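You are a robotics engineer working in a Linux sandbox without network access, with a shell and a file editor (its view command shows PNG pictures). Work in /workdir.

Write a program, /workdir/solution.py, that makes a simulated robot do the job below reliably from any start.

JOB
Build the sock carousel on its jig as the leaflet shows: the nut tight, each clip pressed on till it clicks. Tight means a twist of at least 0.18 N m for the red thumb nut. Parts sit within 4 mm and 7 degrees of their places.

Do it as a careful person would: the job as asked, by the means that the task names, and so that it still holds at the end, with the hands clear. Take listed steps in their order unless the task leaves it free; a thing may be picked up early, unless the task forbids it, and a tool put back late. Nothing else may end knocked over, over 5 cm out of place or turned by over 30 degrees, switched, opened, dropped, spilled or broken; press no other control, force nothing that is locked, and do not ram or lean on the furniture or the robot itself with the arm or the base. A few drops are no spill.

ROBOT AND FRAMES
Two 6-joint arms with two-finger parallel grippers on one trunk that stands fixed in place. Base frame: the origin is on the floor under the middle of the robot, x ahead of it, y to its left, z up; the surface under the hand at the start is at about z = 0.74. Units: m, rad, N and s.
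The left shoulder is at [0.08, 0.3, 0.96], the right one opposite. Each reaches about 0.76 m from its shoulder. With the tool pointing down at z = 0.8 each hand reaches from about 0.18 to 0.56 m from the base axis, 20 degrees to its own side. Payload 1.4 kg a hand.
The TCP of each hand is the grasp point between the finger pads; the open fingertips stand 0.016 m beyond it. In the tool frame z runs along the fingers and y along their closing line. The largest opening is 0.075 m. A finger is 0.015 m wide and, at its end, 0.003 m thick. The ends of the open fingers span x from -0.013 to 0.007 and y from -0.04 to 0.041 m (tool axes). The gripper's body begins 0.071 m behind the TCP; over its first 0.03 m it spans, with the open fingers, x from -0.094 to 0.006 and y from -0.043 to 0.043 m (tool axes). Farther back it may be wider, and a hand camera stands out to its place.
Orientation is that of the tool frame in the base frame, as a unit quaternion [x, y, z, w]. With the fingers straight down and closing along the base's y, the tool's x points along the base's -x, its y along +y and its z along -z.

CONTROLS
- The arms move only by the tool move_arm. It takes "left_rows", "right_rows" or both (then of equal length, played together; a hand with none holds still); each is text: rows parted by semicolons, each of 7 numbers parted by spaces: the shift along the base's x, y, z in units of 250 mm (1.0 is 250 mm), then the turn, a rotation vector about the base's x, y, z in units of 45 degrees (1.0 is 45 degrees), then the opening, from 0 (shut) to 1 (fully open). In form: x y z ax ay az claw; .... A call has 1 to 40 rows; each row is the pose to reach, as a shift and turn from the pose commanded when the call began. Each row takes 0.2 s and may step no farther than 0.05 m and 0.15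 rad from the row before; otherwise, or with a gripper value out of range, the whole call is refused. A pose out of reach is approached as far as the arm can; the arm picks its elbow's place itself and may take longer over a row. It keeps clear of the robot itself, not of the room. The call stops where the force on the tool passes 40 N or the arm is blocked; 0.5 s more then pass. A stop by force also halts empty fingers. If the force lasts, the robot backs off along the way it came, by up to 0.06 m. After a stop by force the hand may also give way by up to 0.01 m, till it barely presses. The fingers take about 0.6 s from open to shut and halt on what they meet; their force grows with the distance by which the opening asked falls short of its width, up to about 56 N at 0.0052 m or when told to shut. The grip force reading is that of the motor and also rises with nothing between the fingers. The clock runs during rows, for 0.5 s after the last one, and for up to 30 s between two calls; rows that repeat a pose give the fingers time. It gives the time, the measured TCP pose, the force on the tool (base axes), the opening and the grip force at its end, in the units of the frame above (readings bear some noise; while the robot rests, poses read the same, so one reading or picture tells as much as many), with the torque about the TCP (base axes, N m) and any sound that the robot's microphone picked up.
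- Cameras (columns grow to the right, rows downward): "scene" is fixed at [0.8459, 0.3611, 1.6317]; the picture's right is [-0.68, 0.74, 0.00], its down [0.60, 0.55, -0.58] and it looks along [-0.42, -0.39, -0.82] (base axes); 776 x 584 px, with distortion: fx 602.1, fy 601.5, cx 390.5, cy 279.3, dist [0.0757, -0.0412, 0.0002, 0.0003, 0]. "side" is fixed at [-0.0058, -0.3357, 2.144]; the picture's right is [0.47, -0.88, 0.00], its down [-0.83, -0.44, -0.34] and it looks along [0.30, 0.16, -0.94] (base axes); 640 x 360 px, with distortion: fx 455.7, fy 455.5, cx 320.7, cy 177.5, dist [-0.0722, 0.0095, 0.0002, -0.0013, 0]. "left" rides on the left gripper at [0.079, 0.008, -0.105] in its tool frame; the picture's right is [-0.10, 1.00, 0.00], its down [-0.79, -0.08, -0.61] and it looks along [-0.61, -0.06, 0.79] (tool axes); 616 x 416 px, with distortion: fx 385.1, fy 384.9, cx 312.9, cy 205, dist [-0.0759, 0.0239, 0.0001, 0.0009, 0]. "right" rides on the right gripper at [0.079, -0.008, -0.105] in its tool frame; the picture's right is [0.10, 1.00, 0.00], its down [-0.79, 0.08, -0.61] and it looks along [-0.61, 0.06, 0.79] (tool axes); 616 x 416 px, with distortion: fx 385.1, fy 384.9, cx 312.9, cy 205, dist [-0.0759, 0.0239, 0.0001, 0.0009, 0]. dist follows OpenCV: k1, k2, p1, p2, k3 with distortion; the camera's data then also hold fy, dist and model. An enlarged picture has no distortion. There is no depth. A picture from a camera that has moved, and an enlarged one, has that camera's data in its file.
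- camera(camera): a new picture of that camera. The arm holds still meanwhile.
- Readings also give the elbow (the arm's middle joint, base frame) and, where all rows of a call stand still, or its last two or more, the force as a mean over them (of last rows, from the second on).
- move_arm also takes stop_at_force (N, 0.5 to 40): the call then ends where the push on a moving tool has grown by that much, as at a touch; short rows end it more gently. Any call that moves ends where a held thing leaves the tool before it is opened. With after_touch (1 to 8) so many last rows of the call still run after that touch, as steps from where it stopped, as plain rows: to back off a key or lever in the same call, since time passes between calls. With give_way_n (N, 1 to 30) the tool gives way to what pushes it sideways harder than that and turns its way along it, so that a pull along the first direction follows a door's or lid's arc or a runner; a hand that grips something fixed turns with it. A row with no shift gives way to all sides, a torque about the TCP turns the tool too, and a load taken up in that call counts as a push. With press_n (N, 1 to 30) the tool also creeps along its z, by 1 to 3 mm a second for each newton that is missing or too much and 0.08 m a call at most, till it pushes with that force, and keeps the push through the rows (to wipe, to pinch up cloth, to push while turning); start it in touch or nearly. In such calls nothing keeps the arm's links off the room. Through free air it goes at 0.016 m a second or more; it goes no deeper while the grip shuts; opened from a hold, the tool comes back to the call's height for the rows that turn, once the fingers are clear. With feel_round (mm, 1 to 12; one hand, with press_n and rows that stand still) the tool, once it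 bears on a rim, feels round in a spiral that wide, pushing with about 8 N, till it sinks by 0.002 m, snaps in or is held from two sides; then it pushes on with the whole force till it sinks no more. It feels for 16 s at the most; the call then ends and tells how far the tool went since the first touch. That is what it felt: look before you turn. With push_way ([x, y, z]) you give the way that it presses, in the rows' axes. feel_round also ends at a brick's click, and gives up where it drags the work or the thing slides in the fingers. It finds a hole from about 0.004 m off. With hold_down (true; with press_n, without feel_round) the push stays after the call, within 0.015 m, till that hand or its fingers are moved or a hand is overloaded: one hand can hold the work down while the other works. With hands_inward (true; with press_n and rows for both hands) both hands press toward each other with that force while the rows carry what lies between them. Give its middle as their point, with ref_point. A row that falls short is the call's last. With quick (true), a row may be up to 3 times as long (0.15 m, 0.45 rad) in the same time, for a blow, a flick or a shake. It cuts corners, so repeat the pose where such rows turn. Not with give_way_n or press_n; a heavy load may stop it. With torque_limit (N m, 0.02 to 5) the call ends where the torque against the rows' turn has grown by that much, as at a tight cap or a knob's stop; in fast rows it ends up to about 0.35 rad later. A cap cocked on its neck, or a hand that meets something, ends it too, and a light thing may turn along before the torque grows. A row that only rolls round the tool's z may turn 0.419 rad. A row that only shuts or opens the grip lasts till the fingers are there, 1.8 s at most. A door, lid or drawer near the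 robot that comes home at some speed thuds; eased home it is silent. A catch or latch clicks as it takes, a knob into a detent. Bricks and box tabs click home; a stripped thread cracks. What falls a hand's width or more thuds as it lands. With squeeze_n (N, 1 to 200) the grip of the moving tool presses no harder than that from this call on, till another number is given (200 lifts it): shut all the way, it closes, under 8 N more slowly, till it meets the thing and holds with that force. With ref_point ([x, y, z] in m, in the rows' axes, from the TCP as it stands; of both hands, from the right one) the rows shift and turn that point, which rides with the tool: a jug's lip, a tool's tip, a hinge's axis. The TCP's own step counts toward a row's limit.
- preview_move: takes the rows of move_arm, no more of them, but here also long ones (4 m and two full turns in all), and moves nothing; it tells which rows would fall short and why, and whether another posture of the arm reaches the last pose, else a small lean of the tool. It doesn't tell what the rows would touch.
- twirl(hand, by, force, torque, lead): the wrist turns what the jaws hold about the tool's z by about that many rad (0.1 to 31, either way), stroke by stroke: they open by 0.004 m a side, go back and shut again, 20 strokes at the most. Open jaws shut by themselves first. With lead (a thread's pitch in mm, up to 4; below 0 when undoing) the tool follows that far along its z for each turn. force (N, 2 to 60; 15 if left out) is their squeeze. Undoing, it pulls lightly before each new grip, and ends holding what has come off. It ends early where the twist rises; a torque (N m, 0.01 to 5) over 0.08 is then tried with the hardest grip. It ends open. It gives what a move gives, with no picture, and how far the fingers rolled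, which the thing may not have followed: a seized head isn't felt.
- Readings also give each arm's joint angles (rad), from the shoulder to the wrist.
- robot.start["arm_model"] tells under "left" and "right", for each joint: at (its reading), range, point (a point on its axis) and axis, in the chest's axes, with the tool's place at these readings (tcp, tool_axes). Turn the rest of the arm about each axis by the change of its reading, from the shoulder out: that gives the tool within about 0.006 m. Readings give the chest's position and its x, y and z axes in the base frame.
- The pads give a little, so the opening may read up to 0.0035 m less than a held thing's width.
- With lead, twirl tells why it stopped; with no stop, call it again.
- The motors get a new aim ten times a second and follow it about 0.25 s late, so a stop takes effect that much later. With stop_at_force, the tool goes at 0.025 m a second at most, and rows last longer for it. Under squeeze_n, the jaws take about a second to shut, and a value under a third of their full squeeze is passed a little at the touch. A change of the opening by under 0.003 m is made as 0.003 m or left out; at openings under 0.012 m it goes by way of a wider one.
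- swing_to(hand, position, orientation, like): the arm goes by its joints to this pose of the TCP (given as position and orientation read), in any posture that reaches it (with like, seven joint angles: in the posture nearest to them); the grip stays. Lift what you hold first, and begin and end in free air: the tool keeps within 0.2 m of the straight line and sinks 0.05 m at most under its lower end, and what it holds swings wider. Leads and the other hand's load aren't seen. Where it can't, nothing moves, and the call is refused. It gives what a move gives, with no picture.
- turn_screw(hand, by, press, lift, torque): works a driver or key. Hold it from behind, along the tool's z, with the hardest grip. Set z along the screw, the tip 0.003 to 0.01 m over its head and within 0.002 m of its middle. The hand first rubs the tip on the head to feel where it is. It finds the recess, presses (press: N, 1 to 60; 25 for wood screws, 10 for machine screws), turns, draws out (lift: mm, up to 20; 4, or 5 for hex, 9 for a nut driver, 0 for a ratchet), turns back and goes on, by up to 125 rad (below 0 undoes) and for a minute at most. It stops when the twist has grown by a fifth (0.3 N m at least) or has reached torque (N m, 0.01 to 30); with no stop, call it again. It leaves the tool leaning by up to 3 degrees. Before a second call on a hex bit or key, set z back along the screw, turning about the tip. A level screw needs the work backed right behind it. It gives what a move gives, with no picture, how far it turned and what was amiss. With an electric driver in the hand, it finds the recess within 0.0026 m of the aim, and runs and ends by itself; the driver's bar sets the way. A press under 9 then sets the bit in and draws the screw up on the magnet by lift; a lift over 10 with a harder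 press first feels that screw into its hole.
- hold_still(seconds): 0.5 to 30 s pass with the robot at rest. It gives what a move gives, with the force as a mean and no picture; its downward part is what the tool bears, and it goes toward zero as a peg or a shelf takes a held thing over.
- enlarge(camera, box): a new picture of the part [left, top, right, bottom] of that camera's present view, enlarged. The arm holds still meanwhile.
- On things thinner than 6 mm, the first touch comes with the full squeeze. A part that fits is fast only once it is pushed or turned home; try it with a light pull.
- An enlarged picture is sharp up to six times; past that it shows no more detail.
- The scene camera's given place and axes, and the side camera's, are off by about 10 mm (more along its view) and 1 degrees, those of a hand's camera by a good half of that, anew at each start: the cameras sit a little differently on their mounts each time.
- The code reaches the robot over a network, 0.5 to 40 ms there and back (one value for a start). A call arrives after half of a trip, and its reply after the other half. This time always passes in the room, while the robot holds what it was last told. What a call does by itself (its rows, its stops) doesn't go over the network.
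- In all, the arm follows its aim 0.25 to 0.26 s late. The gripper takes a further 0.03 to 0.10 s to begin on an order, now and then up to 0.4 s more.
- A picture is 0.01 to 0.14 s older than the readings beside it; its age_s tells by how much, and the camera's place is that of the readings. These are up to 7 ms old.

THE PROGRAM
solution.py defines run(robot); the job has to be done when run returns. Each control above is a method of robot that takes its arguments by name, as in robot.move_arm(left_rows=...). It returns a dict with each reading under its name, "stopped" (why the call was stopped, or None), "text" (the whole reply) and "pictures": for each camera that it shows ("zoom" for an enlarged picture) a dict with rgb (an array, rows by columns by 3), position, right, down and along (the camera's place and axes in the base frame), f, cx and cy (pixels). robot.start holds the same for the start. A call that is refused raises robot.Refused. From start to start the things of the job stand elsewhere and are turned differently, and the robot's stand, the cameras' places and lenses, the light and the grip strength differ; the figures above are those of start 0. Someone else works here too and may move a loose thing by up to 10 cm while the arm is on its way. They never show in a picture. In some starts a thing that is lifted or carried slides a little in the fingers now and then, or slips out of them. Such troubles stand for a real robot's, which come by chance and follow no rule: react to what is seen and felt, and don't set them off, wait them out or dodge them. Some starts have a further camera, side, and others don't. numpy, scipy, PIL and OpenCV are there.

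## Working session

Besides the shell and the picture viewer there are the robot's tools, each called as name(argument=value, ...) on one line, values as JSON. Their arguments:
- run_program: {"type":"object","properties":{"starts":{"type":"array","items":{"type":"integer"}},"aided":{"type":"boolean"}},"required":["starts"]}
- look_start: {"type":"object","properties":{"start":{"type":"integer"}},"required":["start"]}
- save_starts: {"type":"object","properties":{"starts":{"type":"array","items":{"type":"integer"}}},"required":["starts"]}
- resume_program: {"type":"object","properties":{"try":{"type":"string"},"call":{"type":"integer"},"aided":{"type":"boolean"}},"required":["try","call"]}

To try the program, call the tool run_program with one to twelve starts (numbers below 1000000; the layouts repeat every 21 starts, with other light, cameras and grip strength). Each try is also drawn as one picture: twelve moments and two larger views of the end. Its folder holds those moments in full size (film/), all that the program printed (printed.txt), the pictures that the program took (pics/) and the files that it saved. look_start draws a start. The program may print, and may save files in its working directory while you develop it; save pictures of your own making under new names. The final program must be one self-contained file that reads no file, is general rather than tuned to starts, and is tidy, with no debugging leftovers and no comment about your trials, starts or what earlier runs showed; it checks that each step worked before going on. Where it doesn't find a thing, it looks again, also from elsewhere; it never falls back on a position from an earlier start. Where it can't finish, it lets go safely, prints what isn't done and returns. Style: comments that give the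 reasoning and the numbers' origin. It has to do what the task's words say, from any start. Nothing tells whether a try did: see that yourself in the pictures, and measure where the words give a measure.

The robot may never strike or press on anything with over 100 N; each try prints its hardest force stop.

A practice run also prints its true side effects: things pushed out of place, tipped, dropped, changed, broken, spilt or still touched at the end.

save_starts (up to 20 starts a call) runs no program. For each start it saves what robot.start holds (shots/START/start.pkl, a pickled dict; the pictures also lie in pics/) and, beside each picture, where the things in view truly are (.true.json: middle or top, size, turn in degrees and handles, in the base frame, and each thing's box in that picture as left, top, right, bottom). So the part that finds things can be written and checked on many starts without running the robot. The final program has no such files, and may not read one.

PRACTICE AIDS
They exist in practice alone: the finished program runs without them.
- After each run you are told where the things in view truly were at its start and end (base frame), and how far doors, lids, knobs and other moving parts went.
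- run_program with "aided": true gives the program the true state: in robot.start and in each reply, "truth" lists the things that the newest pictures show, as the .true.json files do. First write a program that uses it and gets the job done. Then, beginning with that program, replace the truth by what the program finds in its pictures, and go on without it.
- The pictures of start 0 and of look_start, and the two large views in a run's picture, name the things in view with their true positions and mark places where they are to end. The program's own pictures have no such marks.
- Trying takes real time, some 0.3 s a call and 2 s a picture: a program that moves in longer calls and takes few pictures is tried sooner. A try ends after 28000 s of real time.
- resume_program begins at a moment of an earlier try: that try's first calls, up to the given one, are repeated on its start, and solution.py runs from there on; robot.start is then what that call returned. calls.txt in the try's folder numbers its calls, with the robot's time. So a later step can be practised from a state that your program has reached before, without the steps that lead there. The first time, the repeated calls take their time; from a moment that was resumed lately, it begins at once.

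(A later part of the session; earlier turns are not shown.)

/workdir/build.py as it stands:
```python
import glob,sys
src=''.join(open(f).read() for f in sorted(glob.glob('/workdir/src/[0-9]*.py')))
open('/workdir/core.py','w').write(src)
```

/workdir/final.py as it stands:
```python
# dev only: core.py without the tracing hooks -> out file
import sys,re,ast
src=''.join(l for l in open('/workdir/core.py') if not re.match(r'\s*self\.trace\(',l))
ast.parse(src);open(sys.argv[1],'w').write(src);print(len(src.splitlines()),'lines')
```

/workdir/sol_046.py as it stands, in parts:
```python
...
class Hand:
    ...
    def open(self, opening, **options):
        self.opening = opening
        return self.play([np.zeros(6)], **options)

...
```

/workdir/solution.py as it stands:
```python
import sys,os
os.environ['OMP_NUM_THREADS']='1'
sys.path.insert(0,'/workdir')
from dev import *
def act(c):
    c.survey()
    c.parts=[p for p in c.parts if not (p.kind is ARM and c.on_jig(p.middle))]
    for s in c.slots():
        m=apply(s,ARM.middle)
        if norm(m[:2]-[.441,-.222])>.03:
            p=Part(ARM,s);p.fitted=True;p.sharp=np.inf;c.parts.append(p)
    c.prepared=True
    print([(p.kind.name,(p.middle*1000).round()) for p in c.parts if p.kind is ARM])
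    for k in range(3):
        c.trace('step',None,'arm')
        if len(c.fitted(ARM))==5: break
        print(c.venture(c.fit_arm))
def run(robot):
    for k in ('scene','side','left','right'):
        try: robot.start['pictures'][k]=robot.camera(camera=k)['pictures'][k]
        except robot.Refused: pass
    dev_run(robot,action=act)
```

```bash
cd /workdir && awk '$1>85' runs/049_start499/trace.txt | grep -v seen | head -80
```

```text
117 fixed [ 413.6 -151.   820. ] [ -20.7 -287.2]
117 step arm sim 537 wall 227 cpu 18
117 plan arm True 1.284 right [-36.   0.   0.] [60.5 -0.  17.7] 0.03 [450.4  83.  749.4] [ 420.4 -170.9  820. ]
123 pin [31. 14. 49. 75. 24. 42.] 0.917 1.0 [443.   76.8 746.9] 1.687
123 plan arm False 0.819 left [-6.  0.  0.] [ 37.5 -10.6   5.5] 0.027 [443.   76.8 748.8] [341.3 475.4 746.9]
127 pin [91. 42.  4.  3. 26. 27.] 1.0 0.996 [449.2  78.1 746.9] -1.12
135 take [ 0.9 -1.8 -2.6 -0.2 -0.3 -0.2] 0.011 53.5 [ 1.7 -0.4  0.6]
138 held 0.75 [ 4.2  0.3 -0.  -0.  -5.1  0.3] 10.9 0.1
140 set [-1.3  0.8  3.   0.1  0.   0.2] 6.505 [-1.2 -1.1  4.3]
144 plan arm False 0.682 left [30.  0.  0.] [ 51.4 -10.2  23.4] 0.021 [300.  440.  746.9] [466.3  13.3 742.4]
148 pin [81. 51. 14. 24. 18. 19.] 1.0 0.986 [301.2 443.  747. ] -0.219
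156 take [-4.8  1.5 -3.2  0.1  1.3  0.1] 0.004 21.5 [ 1.2 -0.3  1.2]
159 held 0.59 [ 6.6  0.4  2.  -1.6  0.7  0.3] 4.0 -0.1
161 set [-1.8 -0.3 -1.   0.1  0.3 -0.1] 2.548 [-1.3  0.7  2.5]
164 plan arm True 0.01 right [6. 0. 0.] [23.5  0.  17.4] 0.03 [418.3  37.  750. ] [ 420.4 -170.9  820. ]
170 pin [83. 54. 15. 14. 12. 12.] 1.0 1.0 [415.1  34.9 748.1] -0.296
174 take [ 0.2  1.   0.3 -0.1 -0.3  0.2] 0.013 52.8 [-1.1 -0.7  0.1]
180 held 0.53 [-2.2 -0.2 -1.7  0.3 -1.2  0.4] 13.0 -0.031
180 target 0.35 630 [-1.   0.9  0.1 -0.5 -1.5  1.4] [0. 0. 0.]
181 tap [0. 0.] [0.2 0.6] -5.0 0.4
182 more [0.2 0.9] -7.166 1.5
183 more [0.3 0.8] -7.558 3.9
190 target 0.67 190 [-0.5  0.9  1.   0.   0.   0. ] [-0.5 -1.5  1.4]
190 arm 0.382 0.983 [-0.3  0.3  0.9]
192 target 0.61 205 [-0.5  0.7  0.2  0.   0.   0. ] [-0.5 -1.5  1.4]
192 arm 0.363 0.983 [ 0.7 -0.8 -0.6]
192 arm 0.475 0.983 [-0.3 -1.1  0.1]
194 target 0.65 187 [-1.1  2.9 -0.   0.   0.   0. ] [-0.5 -1.5  1.4]
194 arm 0.384 0.983 [ 0.1 -0.  -0.2]
196 target 0.62 150 [-2.6  3.7 -0.1  0.   0.   0. ] [-0.5 -1.5  1.4]
196 arm 0.433 1.0 [-1.1  0.5  0.3]
196 step arm sim 658 wall 406 cpu 27
```

```bash
cd /workdir && python build.py && python final.py solution.py && wc -l solution.py && python -c "import ast;ast.parse(open('solution.py').read())" && python -m pyflakes solution.py 2>&1 | head; grep -n -i -E "trial|debug|trace|\btry [0-9]|start [0-9]|earlier run|practice|truth|open\(|pickle|TODO" solution.py | head -20; diff <(cat sol_046.py) solution.py | wc -l; cp -r src src_bak_049; cp solution.py sol_050.py
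```

```text
2959 lines
2959 solution.py
python3.13: No module named pyflakes
1061:    def trace_path(self, tools, rest=0, **options):
1069:    def open(self, opening, **options):
1201:    def reopen(self, hand, opening):
1209:            hand.open(opening)
1261:        if hub and (doubt > 6 or np.trace(unsure[3:, 3:]) > (2 * DEG) ** 2):
1311:            self.reopen(hand, 45 * MM if own else WIDEST)
1658:        self.reopen(hand, 0.0)
1677:        todo = np.ones(len(spots), bool)
1678:        while views := [view for view in views if (view.shown & todo).sum() >= 5]:
1679:            view = max(views, key=lambda v: ((v.shown & todo) * weights).sum() / (2 + np.abs(v.q - self.hands[v.camera].q).max()))
1681:            todo &= ~view.shown
2182:        self.reopen(hand, plan.opening)
2207:            hand.open(0, squeeze_n=10)
2208:        hand.open(0, **({"squeeze_n": 200} if grasp.rough else {}))
2212:            hand.open(plan.opening)
2230:        self.reopen(hand, 0.0)
2432:        hand.open(plan.release)
2470:        hand.open(max(hand.width, 20 * MM) + 10 * MM)
2640:        return hand.trace_path([nut @ shift(z=-s * sink) @ turn(Z, start + s * (end - start)) @ grasp for s in shares], **options)
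2742:        self.reopen(hand, 42 * MM)
147
```

```bash
cd /workdir && diff sol_046.py solution.py
```

```text
709,712c709
<         self.rests = []
<         for rest in rests:
<             rest = rest @ pose(-self.middle)
<             self.rests.append(shift(z=-apply(rest, shape.corners)[:, 2].min()) @ rest)
---
>         self.rests = [self.resting_at(rest @ pose(-self.middle), 0) for rest in rests]
720c717,725
<         return min(self.rests, key=lambda rest: norm(np.abs(rest[2, :3]) - np.abs(place[2, :3])))
---
>         return min(self.rests, key=lambda rest: norm(np.abs(rest[2, :3]) - np.abs(place[2, :3])) - 0.01 * rest[2, :3] @ place[2, :3])
> 
>     def fallen(self, place):
>         """Whether this is an arm that lies on its side, as it may after a drop."""
>         return self is ARM and abs(place[2, 1]) > 0.7
> 
>     def resting_at(self, place, floor):
>         """The place moved up or down till the part's lowest corner is at that height."""
>         return shift(z=floor - apply(place, self.shape.corners)[:, 2].min()) @ place
746c751
<            [np.eye(4)])
---
>            [np.eye(4), turn(X, 90 * DEG), turn(X, -90 * DEG)])
1388a1394,1398
>     def landed(self, kind, place):
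>         """Where a part that is let go in this place will come to rest."""
>         place = kind.levelled(place)
>         return kind.resting_at(place, self.support(apply(place, kind.shape.corners)).max())
> 
1419a1430,1434
>         if kind.fallen(place):
>             # Its pegs then stand out against the table, though their edges are too short to count for much.
>             points = [apply(place, np.array([(x, y, z) for y in (-1, 1) for z in (15, 18)]) * MM) for x in (INNER_PEG, OUTER_PEG)]
>             colours = colour_map(view, kind.colour).astype(np.float32)
>             return sum(0.3 * float(sample(colours, view.project(peg)[:, None]).mean()) - 0.2 for peg in points if self.in_sight(view, peg, 2).all())
1480c1495,1496
<         for rest in kind.rests:
---
>         # Whether an arm lies on its side shows only in an enlarged picture, so that is left for later.
>         for rest in (rest for rest in kind.rests if not kind.fallen(rest)):
1746a1763,1764
>         # For a peg that lies level, the leaning fingertips go right into the corner between the bar and the table.
>         pegs = [(18, X, 0)] if kind.fallen(place) else [(16, axis, ARM_TOP) for axis in round_about]
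1749c1767
<                 + [(np.array([INNER_PEG, 0, 16]) * MM, axis, 5 * MM, floor + ARM_TOP * MM, 0.6, 0, 0) for axis in round_about if rough])
---
>                 + [(np.array([INNER_PEG, 0, z]) * MM, axis, 5 * MM, floor + under * MM, 0.6, 0, 0) for z, axis, under in pegs if rough])
1780a1799,1801
>                     if kind.fallen(place) and axis is X and tool[2, 2] > -0.45:
>                         # Fingers that don't lean toward the bar, by 30 degrees at least, would land on it.
>                         continue
1786c1807
<                                                   swivel=swivel, tilt=tilt, squared=back @ askew @ place,
---
>                                                   swivel=swivel, tilt=tilt, rough=rough, squared=back @ askew @ place,
1859a1881,1885
>     @staticmethod
>     def pinches(hand, tool, grasp, solids):
>         """Whether the closing fingers would meet a neighbour of the part, too."""
>         return any(clearance(carried(tool, hand_balls(hand.name, width)), solids[1:]) < 0 for width in (grasp.width, grasp.span + 6 * MM))
> 
1926c1952,1953
<                 takes[hand, i] = opening, out, np.inf if out is None else extra + 0.3 * (1 - out[2] / HOVER)
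---
>                 extra += np.inf if out is None else 0.3 * (1 - out[2] / HOVER) + self.pinches(hand, place @ grasp.before, grasp, solids)
>                 takes[hand, i] = opening, out, extra
1960a1988,1998
>     def plan_righting(self, arm):
>         """A plan for an arm that lies on its side: it is taken by a peg and rolled by 70 degrees, which is about as
>         far as a hand can lean to and fro over the table. That is 30 degrees past its tipping point, so it drops
>         upright when it is let go. Where there is no room for that, it is first moved as it lies."""
>         tipped = ARM.resting_at(turn(X, np.sign(arm.place[2, 1]) * 20 * DEG) @ ARM.rests[0], 0)
>         by_peg = [grasp for grasp in grasps_of(ARM, arm.place, True) if grasp.width < 6 * MM]
>         stops = self.table_stops(arm)
>         prices = np.min([self.take_effort(hand, stops, by_peg) for hand in self.hands.values()], axis=(0, 2))
>         return (self.plan(arm, arm.place, self.table_stops(arm, tipped), then=lambda _: 0.0, grasps=by_peg)
>                 or self.plan(arm, arm.place, stops, prices, lambda _: 0.0, 8.0, self.rough_grasps(arm)))
> 
2071a2110,2123
> def lookalikes(kind, place):
>     """The ways of lying that are hard to tell from this one in a picture from afar."""
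>     if kind is ARM:
>         bar, floor = pose((ARM.middle[0], 0, ARM_TOP / 2 * MM)), apply(place, ARM.shape.corners)[:, 2].min()
>         places = [place @ bar @ turn(X, roll * DEG) @ turn(Z, flip) @ inv(bar) for roll in range(0, 360, 90) for flip in (0, np.pi)]
>         return [ARM.resting_at(other, floor) for other in places if other[2, 2] > -0.5]
>     turns = [np.eye(4)]
>     if kind in CLIPS:
>         turns.append(turn(Z, np.pi / 2))
>         if not kind.stands(place):
>             turns += [turn(X if abs(place[2, 0]) > 0.7 else Y, np.pi) @ t for t in turns]
>     return [place @ pose(kind.middle) @ t @ pose(-kind.middle) for t in turns]
> 
> 
2082,2089c2134
<         turns = [np.eye(4)]
<         if kind is ARM:
<             turns.append(turn(Z, np.pi))
<         if kind in CLIPS:
<             turns.append(turn(Z, np.pi / 2))
<             if not kind.stands(part.place):
<                 turns += [turn(X if abs(part.place[2, 0]) > 0.7 else Y, np.pi) @ t for t in turns]
<         guesses = [part.place @ pose(kind.middle) @ t @ pose(-kind.middle) for t in turns]
---
>         guesses = ways = lookalikes(kind, part.place)
2094,2097c2139,2146
<         fits = [self.fit_part(view, kind, guess, self.resting_spread(kind, guess, 2), view.reaches(part.middle, (2, 1.5, 1, 0.7)), [part], True)
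<                 for guess in guesses]
<         part.place, score = max(fits, key=lambda fit: fit[1])
<         if len(guesses) > len(turns) or kind.stands(part.place):
---
>         else:
>             # From the side, an arm's bevels make it look wider, and so nearer, than it is: there it is held to the table.
>             guesses = [self.landed(kind, guess) if kind.fallen(guess) else guess for guess in guesses]
>         fits = [self.fit_part(view, kind, guess, self.resting_spread(kind, guess, 0.1 if kind.fallen(guess) else 2),
>                               view.reaches(part.middle, (2, 1.5, 1, 0.7)), [part], True) for guess in guesses]
>         # An arm seldom lies on its side, so that takes a clearly better fit.
>         part.place, score = max(fits, key=lambda fit: fit[1] - 0.1 * kind.fallen(fit[0]))
>         if len(guesses) > len(ways) or kind.stands(part.place):
2127a2177,2178
>         # So is a fallen arm, which is all in glare or shadow from where its peg is taken.
>         from_above |= part.kind.fallen(part.place)
2151,2152c2202,2211
<         hand.open(0)
<         if not max(grasp.width - 5 * MM, 1 * MM) < hand.width < grasp.span + 2.5 * MM:
---
>         elif part.kind.fallen(part.place):
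>             # A peg lies so low that the fingertips have to touch the table.
>             hand.slide(lift(-2.5 * MM))
>         if grasp.rough:
>             # A light squeeze comes first: a hard one shoots out what the tapered fingertips catch by a corner.
>             hand.open(0, squeeze_n=10)
>         hand.open(0, **({"squeeze_n": 200} if grasp.rough else {}))
>         # The pads give by about 1 mm on an arm's flat sides; one that lies on its side measures 2.7 mm less.
>         least = grasp.width - (2.2 if part.kind is ARM and not grasp.rough else 5) * MM
>         if not max(least, 1 * MM) < hand.width < grasp.span + 2.5 * MM:
2362a2422,2423
>         if plan.part.kind is ARM:
>             plan.part.place = self.landed(ARM, plan.goal)
2407,2409c2468
<         place = part.kind.levelled(hand.tool @ hand.grip)
<         corners = apply(place, part.kind.shape.corners)
<         part.place = shift(z=self.support(corners).max() - corners[:, 2].min()) @ place
---
>         part.place = self.landed(part.kind, hand.tool @ hand.grip)
2529a2589,2590
>         if fallen := [arm for arm in self.loose(ARM) if ARM.fallen(arm.place)]:
>             return cheapest((self.plan_righting(arm) for arm in fallen), np.inf)
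```

run_program(starts=[700,701,702,703,704,705,706,707,708,709])

```text
start 700: the program ran to its end; ended at 1370 s after 992 calls; force stops 0; side effects: none; picture: runs/050_start700/film.png
truly, at the start (base frame, m): carousel arm middle [0.339, 0.269, 0.75], turned 84.0 degrees; carousel arm middle [0.618, -0.052, 0.75], turned -73.0 degrees; carousel arm middle [0.454, 0.229, 0.75], turned 106.0 degrees; carousel arm middle [0.463, 0.116, 0.75], turned -18.0 degrees; carousel arm middle [0.598, 0.259, 0.75], turned 174.0 degrees; clamp disc middle [0.328, 0.033, 0.746], turned 74.0 degrees; red thumb nut middle [0.502, 0.344, 0.748], turned 20.0 degrees; yellow sock clip middle [0.302, -0.446, 0.758], turned 37.0 degrees; yellow sock clip middle [0.273, -0.369, 0.746], turned 141.0 degrees; yellow sock clip middle [0.527, -0.438, 0.758], turned 48.0 degrees; yellow sock clip middle [0.384, -0.262, 0.746], turned 173.0 degrees; yellow sock clip middle [0.453, -0.305, 0.746], turned 179.0 degrees; blue sock clip middle [0.376, -0.521, 0.748], turned 107.0 degrees; blue sock clip middle [0.5, -0.399, 0.76], turned 162.0 degrees; blue sock clip middle [0.636, -0.373, 0.748], turned -28.0 degrees; blue sock clip middle [0.483, -0.451, 0.759], turned 48.0 degrees
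truly, at the end (base frame, m): carousel arm middle [0.54, -0.104, 0.83], turned -2.0 degrees; carousel arm middle [0.405, -0.145, 0.83], turned -145.0 degrees; carousel arm middle [0.487, -0.032, 0.83], turned 73.0 degrees; carousel arm middle [0.488, -0.173, 0.83], turned -72.0 degrees; carousel arm middle [0.406, -0.057, 0.83], turned 142.0 degrees; clamp disc middle [0.465, -0.103, 0.838], turned 76.0 degrees; red thumb nut middle [0.465, -0.102, 0.852], turned -9.0 degrees; yellow sock clip middle [0.487, -0.034, 0.856], turned -108.0 degrees; yellow sock clip middle [0.407, -0.144, 0.856], turned -146.0 degrees; yellow sock clip middle [0.538, -0.104, 0.856], turned 176.0 degrees; yellow sock clip middle [0.408, -0.058, 0.856], turned -38.0 degrees; yellow sock clip middle [0.487, -0.171, 0.856], turned -72.0 degrees; blue sock clip middle [0.588, -0.106, 0.86], turned 177.0 degrees; blue sock clip middle [0.368, -0.027, 0.86], turned -40.0 degrees; blue sock clip middle [0.503, -0.218, 0.86], turned 107.0 degrees; blue sock clip middle [0.366, -0.173, 0.86], turned -145.0 degrees
The carousel is built.

start 701: the program ran to its end; ended at 1549 s after 1104 calls; force stops 0; side effects: none; picture: runs/050_start701/film.png
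truly, at the start (base frame, m): carousel arm middle [0.599, -0.073, 0.75], turned 110.0 degrees; carousel arm middle [0.4, 0.026, 0.75], turned 161.0 degrees; carousel arm middle [0.497, 0.251, 0.75], turned -163.0 degrees; carousel arm middle [0.558, 0.32, 0.75], turned -14.0 degrees; carousel arm middle [0.315, 0.177, 0.75], turned -1.0 degrees; clamp disc middle [0.577, 0.084, 0.746], turned -14.0 degrees; red thumb nut middle [0.232, 0.064, 0.748], turned -62.0 degrees; yellow sock clip middle [0.284, -0.078, 0.746], turned -123.0 degrees; yellow sock clip middle [0.47, -0.41, 0.758], turned 14.0 degrees; yellow sock clip middle [0.241, -0.339, 0.746], turned 85.0 degrees; yellow sock clip middle [0.355, -0.282, 0.746], turned 136.0 degrees; yellow sock clip middle [0.527, -0.567, 0.746], turned -173.0 degrees; blue sock clip middle [0.221, -0.284, 0.748], turned 100.0 degrees; blue sock clip middle [0.366, -0.414, 0.76], turned 73.0 degrees; blue sock clip middle [0.515, -0.424, 0.76], turned 180.0 degrees; blue sock clip middle [0.585, -0.237, 0.748], turned -88.0 degrees
truly, at the end (base frame, m): carousel arm middle [0.356, -0.196, 0.83], turned -142.0 degrees; carousel arm middle [0.437, -0.222, 0.83], turned -72.0 degrees; carousel arm middle [0.354, -0.107, 0.83], turned 144.0 degrees; carousel arm middle [0.49, -0.154, 0.83], turned -3.0 degrees; carousel arm middle [0.44, -0.081, 0.83], turned 70.0 degrees; clamp disc middle [0.415, -0.151, 0.838], turned -68.0 degrees; red thumb nut middle [0.415, -0.151, 0.852], turned -55.0 degrees; yellow sock clip middle [0.436, -0.22, 0.856], turned 109.0 degrees; yellow sock clip middle [0.439, -0.083, 0.856], turned 71.0 degrees; yellow sock clip middle [0.358, -0.194, 0.856], turned 39.0 degrees; yellow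 sock clip middle [0.356, -0.108, 0.856], turned -36.0 degrees; yellow sock clip middle [0.487, -0.154, 0.856], turned -2.0 degrees; blue sock clip middle [0.452, -0.267, 0.86], turned 108.0 degrees; blue sock clip middle [0.318, -0.225, 0.86], turned 35.0 degrees; blue sock clip middle [0.457, -0.036, 0.86], turned -110.0 degrees; blue sock clip middle [0.316, -0.078, 0.86], turned -36.0 degrees
Setback: the arm doesn't go on
Setback: the right arm can't reach a pose
The carousel is built.

start 702: the program ran to its end; ended at 1345 s after 960 calls; force stops 0; side effects: none; picture: runs/050_start702/film.png
truly, at the start (base frame, m): carousel arm middle [0.566, 0.144, 0.75], turned 49.0 degrees; carousel arm middle [0.301, 0.451, 0.75], turned -176.0 degrees; carousel arm middle [0.285, 0.278, 0.75], turned -159.0 degrees; carousel arm middle [0.515, 0.357, 0.75], turned -179.0 degrees; carousel arm middle [0.273, 0.169, 0.75], turned 124.0 degrees; clamp disc middle [0.38, 0.184, 0.746], turned -144.0 degrees; red thumb nut middle [0.389, 0.3, 0.748], turned -123.0 degrees; yellow sock clip middle [0.37, -0.261, 0.758], turned -12.0 degrees; yellow sock clip middle [0.52, -0.191, 0.746], turned -105.0 degrees; yellow sock clip middle [0.229, 0.018, 0.746], turned -119.0 degrees; yellow sock clip middle [0.257, -0.387, 0.746], turned -13.0 degrees; yellow sock clip middle [0.552, -0.339, 0.753], turned -2.0 degrees; blue sock clip middle [0.364, -0.15, 0.748], turned 175.0 degrees; blue sock clip middle [0.47, -0.178, 0.748], turned -97.0 degrees; blue sock clip middle [0.248, -0.12, 0.748], turned 10.0 degrees; blue sock clip middle [0.246, -0.203, 0.753], turned 109.0 degrees
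truly, at the end (base frame, m): carousel arm middle [0.437, -0.071, 0.83], turned -74.0 degrees; carousel arm middle [0.356, 0.045, 0.83], turned 143.0 degrees; carousel arm middle [0.441, 0.069, 0.83], turned 69.0 degrees; carousel arm middle [0.355, -0.043, 0.83], turned -143.0 degrees; carousel arm middle [0.49, -0.001, 0.83], turned -1.0 degrees; clamp disc middle [0.415, 0.0, 0.838], turned -100.0 degrees; red thumb nut middle [0.415, 0.0, 0.852], turned 125.0 degrees; yellow sock clip middle [0.436, -0.069, 0.856], turned -74.0 degrees; yellow sock clip middle [0.357, -0.042, 0.856], turned 37.0 degrees; yellow sock clip middle [0.44, 0.067, 0.856], turned -112.0 degrees; yellow sock clip middle [0.488, -0.001, 0.856], turned 178.0 degrees; yellow sock clip middle [0.358, 0.044, 0.856], turned -37.0 degrees; blue sock clip middle [0.45, -0.117, 0.86], turned 105.0 degrees; blue sock clip middle [0.319, 0.074, 0.86], turned -37.0 degrees; blue sock clip middle [0.458, 0.114, 0.86], turned -112.0 degrees; blue sock clip middle [0.317, -0.072, 0.86], turned 39.0 degrees
Setback: the left arm can't reach a pose
The carousel is built.

start 703: the program ran to its end; ended at 1465 s after 1020 calls; force stops 0; side effects: none; picture: runs/050_start703/film.png
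truly, at the start (base frame, m): carousel arm middle [0.52, 0.45, 0.75], turned 16.0 degrees; carousel arm middle [0.597, 0.15, 0.75], turned -77.0 degrees; carousel arm middle [0.293, 0.261, 0.75], turned 167.0 degrees; carousel arm middle [0.465, 0.291, 0.75], turned 134.0 degrees; carousel arm middle [0.259, 0.023, 0.75], turned -80.0 degrees; clamp disc middle [0.523, 0.187, 0.746], turned 122.0 degrees; red thumb nut middle [0.275, 0.173, 0.748], turned -100.0 degrees; yellow sock clip middle [0.226, -0.306, 0.746], turned 120.0 degrees; yellow sock clip middle [0.344, -0.153, 0.746], turned 163.0 degrees; yellow sock clip middle [0.242, -0.401, 0.746], turned 58.0 degrees; yellow sock clip middle [0.606, -0.281, 0.746], turned -143.0 degrees; yellow sock clip middle [0.371, -0.27, 0.758], turned 47.0 degrees; blue sock clip middle [0.434, -0.185, 0.748], turned 106.0 degrees; blue sock clip middle [0.381, -0.394, 0.748], turned 37.0 degrees; blue sock clip middle [0.606, -0.056, 0.748], turned -52.0 degrees; blue sock clip middle [0.511, -0.374, 0.748], turned -5.0 degrees
truly, at the end (base frame, m): carousel arm middle [0.49, 0.002, 0.83], turned 2.0 degrees; carousel arm middle [0.438, -0.07, 0.83], turned -72.0 degrees; carousel arm middle [0.354, -0.042, 0.83], turned -145.0 degrees; carousel arm middle [0.439, 0.07, 0.83], turned 70.0 degrees; carousel arm middle [0.355, 0.044, 0.83], turned 143.0 degrees; clamp disc middle [0.415, 0.0, 0.838], turned 94.0 degrees; red thumb nut middle [0.415, 0.001, 0.852], turned -74.0 degrees; yellow sock clip middle [0.438, -0.068, 0.856], turned -74.0 degrees; yellow sock clip middle [0.357, 0.043, 0.856], turned -37.0 degrees; yellow sock clip middle [0.488, 0.002, 0.856], turned -178.0 degrees; yellow sock clip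 middle [0.356, -0.041, 0.856], turned 35.0 degrees; yellow sock clip middle [0.438, 0.068, 0.856], turned -110.0 degrees; blue sock clip middle [0.315, -0.069, 0.86], turned 32.0 degrees; blue sock clip middle [0.538, 0.004, 0.86], turned -179.0 degrees; blue sock clip middle [0.453, -0.116, 0.86], turned -72.0 degrees; blue sock clip middle [0.455, 0.115, 0.86], turned -109.0 degrees
The carousel is built.

start 704: the program ran to its end; ended at 1537 s after 1009 calls; force stops 0; side effects: none; picture: runs/050_start704/film.png
truly, at the start (base frame, m): carousel arm middle [0.317, -0.023, 0.75], turned -113.0 degrees; carousel arm middle [0.407, 0.561, 0.75], turned -6.0 degrees; carousel arm middle [0.631, 0.19, 0.75], turned 21.0 degrees; carousel arm middle [0.473, 0.427, 0.75], turned 164.0 degrees; carousel arm middle [0.346, 0.47, 0.75], turned -98.0 degrees; clamp disc middle [0.493, 0.334, 0.746], turned -8.0 degrees; red thumb nut middle [0.349, 0.304, 0.748], turned 135.0 degrees; yellow sock clip middle [0.547, -0.302, 0.746], turned -163.0 degrees; yellow sock clip middle [0.319, 0.102, 0.746], turned 30.0 degrees; yellow sock clip middle [0.622, -0.127, 0.746], turned -7.0 degrees; yellow sock clip middle [0.28, -0.119, 0.747], turned 112.0 degrees; yellow sock clip middle [0.352, -0.318, 0.746], turned -158.0 degrees; blue sock clip middle [0.304, -0.269, 0.748], turned -172.0 degrees; blue sock clip middle [0.413, -0.192, 0.76], turned -120.0 degrees; blue sock clip middle [0.41, -0.127, 0.759], turned -157.0 degrees; blue sock clip middle [0.521, -0.15, 0.76], turned -35.0 degrees
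truly, at the end (base frame, m): carousel arm middle [0.489, 0.172, 0.83], turned 71.0 degrees; carousel arm middle [0.488, 0.031, 0.83], turned -71.0 degrees; carousel arm middle [0.539, 0.1, 0.83], turned -1.0 degrees; carousel arm middle [0.405, 0.057, 0.83], turned -143.0 degrees; carousel arm middle [0.405, 0.145, 0.83], turned 144.0 degrees; clamp disc middle [0.464, 0.101, 0.838], turned -6.0 degrees; red thumb nut middle [0.465, 0.101, 0.852], turned 148.0 degrees; yellow sock clip middle [0.488, 0.17, 0.856], turned -110.0 degrees; yellow sock clip middle [0.537, 0.1, 0.856], turned 178.0 degrees; yellow sock clip middle [0.407, 0.143, 0.856], turned -37.0 degrees; yellow sock clip middle [0.407, 0.058, 0.856], turned 37.0 degrees; yellow sock clip middle [0.487, 0.033, 0.856], turned -72.0 degrees; blue sock clip middle [0.587, 0.099, 0.86], turned 180.0 degrees; blue sock clip middle [0.504, -0.014, 0.86], turned -73.0 degrees; blue sock clip middle [0.504, 0.217, 0.86], turned -110.0 degrees; blue sock clip middle [0.367, 0.028, 0.86], turned -144.0 degrees
The carousel is built.

start 705: the program ran to its end; ended at 1419 s after 949 calls; force stops 0; side effects: none; picture: runs/050_start705/film.png
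truly, at the start (base frame, m): carousel arm middle [0.429, 0.164, 0.75], turned 148.0 degrees; carousel arm middle [0.278, 0.307, 0.75], turned 0.0 degrees; carousel arm middle [0.445, 0.227, 0.75], turned 1.0 degrees; carousel arm middle [0.274, 0.447, 0.75], turned -122.0 degrees; carousel arm middle [0.614, 0.225, 0.75], turned -67.0 degrees; clamp disc middle [0.466, 0.337, 0.746], turned 105.0 degrees; red thumb nut middle [0.28, 0.13, 0.748], turned 90.0 degrees; yellow sock clip middle [0.236, -0.206, 0.746], turned 156.0 degrees; yellow sock clip middle [0.469, -0.332, 0.758], turned -132.0 degrees; yellow sock clip middle [0.329, -0.451, 0.746], turned -4.0 degrees; yellow sock clip middle [0.566, -0.132, 0.746], turned -29.0 degrees; yellow sock clip middle [0.264, -0.442, 0.747], turned -24.0 degrees; blue sock clip middle [0.236, -0.106, 0.748], turned -126.0 degrees; blue sock clip middle [0.359, -0.224, 0.748], turned 164.0 degrees; blue sock clip middle [0.267, -0.115, 0.748], turned 77.0 degrees; blue sock clip middle [0.4, -0.291, 0.76], turned -17.0 degrees
truly, at the end (base frame, m): carousel arm middle [0.354, -0.008, 0.83], turned 144.0 degrees; carousel arm middle [0.354, -0.094, 0.83], turned -145.0 degrees; carousel arm middle [0.436, -0.122, 0.83], turned -73.0 degrees; carousel arm middle [0.438, 0.019, 0.83], turned 71.0 degrees; carousel arm middle [0.49, -0.052, 0.83], turned 0.0 degrees; clamp disc middle [0.415, -0.052, 0.838], turned 107.0 degrees; red thumb nut middle [0.415, -0.052, 0.852], turned 101.0 degrees; yellow sock clip middle [0.488, -0.052, 0.856], turned 0.0 degrees; yellow sock clip middle [0.356, -0.009, 0.856], turned -37.0 degrees; yellow sock clip middle [0.436, -0.12, 0.856], turned -74.0 degrees; yellow sock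 clip middle [0.356, -0.093, 0.856], turned 34.0 degrees; yellow sock clip middle [0.438, 0.016, 0.856], turned -107.0 degrees; blue sock clip middle [0.45, -0.168, 0.86], turned 105.0 degrees; blue sock clip middle [0.316, 0.02, 0.86], turned -37.0 degrees; blue sock clip middle [0.315, -0.122, 0.86], turned 35.0 degrees; blue sock clip middle [0.454, 0.064, 0.86], turned -109.0 degrees
Setback: the right arm can't reach a pose
The carousel is built.

start 706: the program ran to its end; ended at 1594 s after 1054 calls; force stops 0; side effects: none; picture: runs/050_start706/film.png
truly, at the start (base frame, m): carousel arm middle [0.492, 0.067, 0.75], turned -137.0 degrees; carousel arm middle [0.446, 0.204, 0.75], turned 99.0 degrees; carousel arm middle [0.29, 0.238, 0.75], turned 22.0 degrees; carousel arm middle [0.196, 0.091, 0.75], turned 57.0 degrees; carousel arm middle [0.321, 0.324, 0.75], turned -2.0 degrees; clamp disc middle [0.29, 0.088, 0.746], turned 97.0 degrees; red thumb nut middle [0.361, 0.066, 0.748], turned 135.0 degrees; yellow sock clip middle [0.318, -0.403, 0.758], turned -132.0 degrees; yellow sock clip middle [0.498, -0.333, 0.754], turned 5.0 degrees; yellow sock clip middle [0.404, -0.445, 0.758], turned -145.0 degrees; yellow sock clip middle [0.235, -0.394, 0.758], turned 62.0 degrees; yellow sock clip middle [0.198, -0.52, 0.746], turned 108.0 degrees; blue sock clip middle [0.26, -0.469, 0.755], turned -91.0 degrees; blue sock clip middle [0.31, -0.329, 0.76], turned 3.0 degrees; blue sock clip middle [0.448, -0.305, 0.748], turned 104.0 degrees; blue sock clip middle [0.384, -0.381, 0.76], turned -82.0 degrees
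truly, at the end (base frame, m): carousel arm middle [0.438, -0.103, 0.83], turned -3.0 degrees; carousel arm middle [0.306, -0.053, 0.83], turned 142.0 degrees; carousel arm middle [0.301, -0.139, 0.83], turned -147.0 degrees; carousel arm middle [0.384, -0.17, 0.83], turned -74.0 degrees; carousel arm middle [0.389, -0.029, 0.83], turned 71.0 degrees; clamp disc middle [0.364, -0.1, 0.838], turned 96.0 degrees; red thumb nut middle [0.364, -0.099, 0.852], turned 144.0 degrees; yellow sock clip middle [0.388, -0.031, 0.856], turned -108.0 degrees; yellow sock clip middle [0.303, -0.138, 0.856], turned 33.0 degrees; yellow sock clip middle [0.383, -0.168, 0.856], turned 106.0 degrees; yellow sock clip middle [0.436, -0.103, 0.856], turned -3.0 degrees; yellow sock clip middle [0.307, -0.054, 0.856], turned -39.0 degrees; blue sock clip middle [0.404, 0.017, 0.86], turned -108.0 degrees; blue sock clip middle [0.397, -0.216, 0.86], turned -74.0 degrees; blue sock clip middle [0.261, -0.166, 0.86], turned -147.0 degrees; blue sock clip middle [0.268, -0.023, 0.86], turned -37.0 degrees
Setback: the blue clip slipped out of the fingers
The carousel is built.

start 707: the program ran to its end; ended at 2016 s after 1378 calls; force stops 1, the hardest at 40 N; side effects: none; picture: runs/050_start707/film.png
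truly, at the start (base frame, m): carousel arm middle [0.497, 0.216, 0.75], turned 113.0 degrees; carousel arm middle [0.66, 0.313, 0.75], turned -78.0 degrees; carousel arm middle [0.499, 0.478, 0.75], turned -19.0 degrees; carousel arm middle [0.475, 0.361, 0.75], turned -176.0 degrees; carousel arm middle [0.312, 0.098, 0.75], turned -134.0 degrees; clamp disc middle [0.627, 0.054, 0.746], turned -9.0 degrees; red thumb nut middle [0.408, 0.182, 0.748], turned -55.0 degrees; yellow sock clip middle [0.312, -0.204, 0.746], turned -152.0 degrees; yellow sock clip middle [0.628, -0.129, 0.746], turned 109.0 degrees; yellow sock clip middle [0.411, -0.341, 0.758], turned -13.0 degrees; yellow sock clip middle [0.628, -0.314, 0.746], turned 67.0 degrees; yellow sock clip middle [0.309, -0.28, 0.758], turned -24.0 degrees; blue sock clip middle [0.392, -0.402, 0.748], turned -63.0 degrees; blue sock clip middle [0.399, -0.191, 0.748], turned 131.0 degrees; blue sock clip middle [0.485, -0.296, 0.76], turned 169.0 degrees; blue sock clip middle [0.387, -0.271, 0.76], turned 176.0 degrees
truly, at the end (base frame, m): carousel arm middle [0.494, 0.068, 0.83], turned 66.0 degrees; carousel arm middle [0.483, -0.072, 0.83], turned -76.0 degrees; carousel arm middle [0.539, -0.005, 0.83], turned -5.0 degrees; carousel arm middle [0.408, 0.048, 0.83], turned 139.0 degrees; carousel arm middle [0.401, -0.037, 0.83], turned -149.0 degrees; clamp disc middle [0.465, 0.001, 0.838], turned -4.0 degrees; red thumb nut middle [0.464, 0.0, 0.852], turned -22.0 degrees; yellow sock clip middle [0.403, -0.036, 0.856], turned 29.0 degrees; yellow sock clip middle [0.41, 0.047, 0.856], turned -43.0 degrees; yellow sock clip middle [0.493, 0.066, 0.856], turned -115.0 degrees; yellow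 sock clip middle [0.536, -0.005, 0.856], turned 175.0 degrees; yellow sock clip middle [0.482, -0.07, 0.856], turned 104.0 degrees; blue sock clip middle [0.513, 0.111, 0.86], turned -114.0 degrees; blue sock clip middle [0.36, -0.062, 0.86], turned 30.0 degrees; blue sock clip middle [0.372, 0.08, 0.86], turned -41.0 degrees; blue sock clip middle [0.495, -0.118, 0.86], turned -76.0 degrees
Setback: the fingers didn't close on the clamp disc
Setback: the arm was stopped: stopped in row 4 (left hand): the force on the tool passed its limit at 40 N (the readings are from after the stop); the commanded pose is now the measured one
Setback: the fingers didn't close on the clamp disc
The carousel is built.

start 708: the program ran to its end; ended at 1431 s after 1008 calls; force stops 0; side effects: none; picture: runs/050_start708/film.png
truly, at the start (base frame, m): carousel arm middle [0.483, 0.271, 0.75], turned 14.0 degrees; carousel arm middle [0.288, 0.016, 0.75], turned -108.0 degrees; carousel arm middle [0.363, 0.418, 0.75], turned -179.0 degrees; carousel arm middle [0.672, 0.345, 0.75], turned -25.0 degrees; carousel arm middle [0.48, 0.462, 0.75], turned -116.0 degrees; clamp disc middle [0.697, 0.435, 0.746], turned -166.0 degrees; red thumb nut middle [0.385, 0.32, 0.748], turned 114.0 degrees; yellow sock clip middle [0.523, -0.206, 0.758], turned 14.0 degrees; yellow sock clip middle [0.441, -0.283, 0.746], turned 35.0 degrees; yellow sock clip middle [0.55, -0.32, 0.746], turned 147.0 degrees; yellow sock clip middle [0.451, -0.077, 0.746], turned 25.0 degrees; yellow sock clip middle [0.562, -0.037, 0.746], turned -41.0 degrees; blue sock clip middle [0.435, -0.21, 0.76], turned -129.0 degrees; blue sock clip middle [0.613, -0.275, 0.748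], turned -126.0 degrees; blue sock clip middle [0.649, 0.022, 0.748], turned 93.0 degrees; blue sock clip middle [0.371, -0.028, 0.748], turned -88.0 degrees
truly, at the end (base frame, m): carousel arm middle [0.404, 0.146, 0.83], turned 144.0 degrees; carousel arm middle [0.487, 0.032, 0.83], turned -70.0 degrees; carousel arm middle [0.403, 0.059, 0.83], turned -144.0 degrees; carousel arm middle [0.539, 0.099, 0.83], turned -2.0 degrees; carousel arm middle [0.488, 0.173, 0.83], turned 71.0 degrees; clamp disc middle [0.464, 0.102, 0.838], turned 177.0 degrees; red thumb nut middle [0.463, 0.102, 0.852], turned 126.0 degrees; yellow sock clip middle [0.405, 0.06, 0.856], turned -143.0 degrees; yellow sock clip middle [0.405, 0.144, 0.856], turned -36.0 degrees; yellow sock clip middle [0.487, 0.034, 0.856], turned -70.0 degrees; yellow sock clip middle [0.487, 0.17, 0.856], turned -109.0 degrees; yellow sock clip middle [0.536, 0.1, 0.856], turned 178.0 degrees; blue sock clip middle [0.504, -0.013, 0.86], turned -73.0 degrees; blue sock clip middle [0.586, 0.098, 0.86], turned -2.0 degrees; blue sock clip middle [0.365, 0.03, 0.86], turned -144.0 degrees; blue sock clip middle [0.503, 0.218, 0.86], turned -108.0 degrees
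Setback: the arm slipped out of the fingers
The carousel is built.

start 709: the program ran to its end; ended at 1363 s after 934 calls; force stops 0; side effects: none; picture: runs/050_start709/film.png
truly, at the start (base frame, m): carousel arm middle [0.278, 0.015, 0.75], turned 168.0 degrees; carousel arm middle [0.531, 0.092, 0.75], turned 171.0 degrees; carousel arm middle [0.318, 0.299, 0.75], turned -87.0 degrees; carousel arm middle [0.318, 0.168, 0.75], turned -171.0 degrees; carousel arm middle [0.471, 0.298, 0.75], turned -116.0 degrees; clamp disc middle [0.278, 0.085, 0.746], turned -98.0 degrees; red thumb nut middle [0.435, 0.072, 0.748], turned -90.0 degrees; yellow sock clip middle [0.327, -0.419, 0.758], turned 125.0 degrees; yellow sock clip middle [0.533, -0.304, 0.746], turned -90.0 degrees; yellow sock clip middle [0.275, -0.311, 0.746], turned 28.0 degrees; yellow sock clip middle [0.304, -0.244, 0.746], turned -66.0 degrees; yellow sock clip middle [0.602, -0.204, 0.746], turned -26.0 degrees; blue sock clip middle [0.582, -0.522, 0.748], turned 146.0 degrees; blue sock clip middle [0.446, -0.448, 0.76], turned -174.0 degrees; blue sock clip middle [0.289, -0.565, 0.748], turned -35.0 degrees; blue sock clip middle [0.601, -0.454, 0.748], turned -152.0 degrees
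truly, at the end (base frame, m): carousel arm middle [0.436, -0.222, 0.83], turned -74.0 degrees; carousel arm middle [0.356, -0.105, 0.83], turned 143.0 degrees; carousel arm middle [0.441, -0.08, 0.83], turned 70.0 degrees; carousel arm middle [0.353, -0.192, 0.83], turned -146.0 degrees; carousel arm middle [0.489, -0.152, 0.83], turned -1.0 degrees; clamp disc middle [0.415, -0.15, 0.838], turned -100.0 degrees; red thumb nut middle [0.414, -0.15, 0.852], turned -81.0 degrees; yellow sock clip middle [0.487, -0.152, 0.856], turned -1.0 degrees; yellow sock clip middle [0.44, -0.082, 0.856], turned -110.0 degrees; yellow sock clip middle [0.435, -0.219, 0.856], turned 105.0 degrees; yellow sock clip middle [0.355, -0.19, 0.856], turned 33.0 degrees; yellow sock clip middle [0.357, -0.106, 0.856], turned -37.0 degrees; blue sock clip middle [0.457, -0.035, 0.86], turned -111.0 degrees; blue sock clip middle [0.318, -0.076, 0.86], turned -37.0 degrees; blue sock clip middle [0.537, -0.154, 0.86], turned 178.0 degrees; blue sock clip middle [0.449, -0.267, 0.86], turned 106.0 degrees
The carousel is built.
```

```bash
cd /workdir && cmp solution.py sol_050.py && cmp solution.py runs/050_start700/solution.py && echo same && cat ends.py && python ends.py 050; ls runs/050_start707 runs/050_start707/film; head -5 runs/050_start707/calls.txt; for s in runs/050_*; do echo $s; cat $s/printed.txt; done
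```

```text
same
# python ends.py RUN: the end of each try, cropped round the jig
from dev import *
import glob,sys
ims=[];lab=[]
for d in sorted(glob.glob(f'runs/{sys.argv[1]}_start*')):
    f=sorted(glob.glob(d+'/film/*'))
    f=[x for x in f if x.endswith('png') or x.endswith('jpg')]
    im=np.array(Image.open(f[int(sys.argv[2]) if len(sys.argv)>2 else -1]).convert('RGB'))
    v=View(loadpic(d+'/pics/000_scene'));m,_=max((find_rim(View(loadpic(p[:-4]))) for p in glob.glob(d+'/pics/00[0-5]_s*.png')),key=lambda f:f[1])
    u=(v.project(m+.02*Z)*im.shape[1]/v.size[0]).astype(int);r=int(100*im.shape[1]/776)
    im=np.pad(im,((r,r),(r,r),(0,0)))[u[1]:u[1]+2*r,u[0]:u[0]+2*r];ims.append(im);lab.append(d.split('start')[1])
grid(ims,'v/a.png',4,400,lab)
runs/050_start707:
calls.txt
film
film.png
pics
printed.txt
solution.py

runs/050_start707/film:
00_0s.png
01_55s.png
02_107s.png
03_182s.png
04_294s.png
05_475s.png
06_737s.png
07_961s.png
08_1190s.png
09_1392s.png
10_1711s.png
11_2016s.png
1 2.4 s move_arm
2 4.7 s move_arm
3 4.8 s camera
4 4.8 s camera
5 9.9 s move_arm
runs/050_start700
The carousel is built.
runs/050_start701
Setback: the arm doesn't go on
Setback: the right arm can't reach a pose
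The carousel is built.
runs/050_start702
Setback: the left arm can't reach a pose
The carousel is built.
runs/050_start703
The carousel is built.
runs/050_start704
The carousel is built.
runs/050_start705
Setback: the right arm can't reach a pose
The carousel is built.
runs/050_start706
Setback: the blue clip slipped out of the fingers
The carousel is built.
runs/050_start707
Setback: the fingers didn't close on the clamp disc
Setback: the arm was stopped: stopped in row 4 (left hand): the force on the tool passed its limit at 40 N (the readings are from after the stop); the commanded pose is now the measured one
Setback: the fingers didn't close on the clamp disc
The carousel is built.
runs/050_start708
Setback: the arm slipped out of the fingers
The carousel is built.
runs/050_start709
The carousel is built.
```

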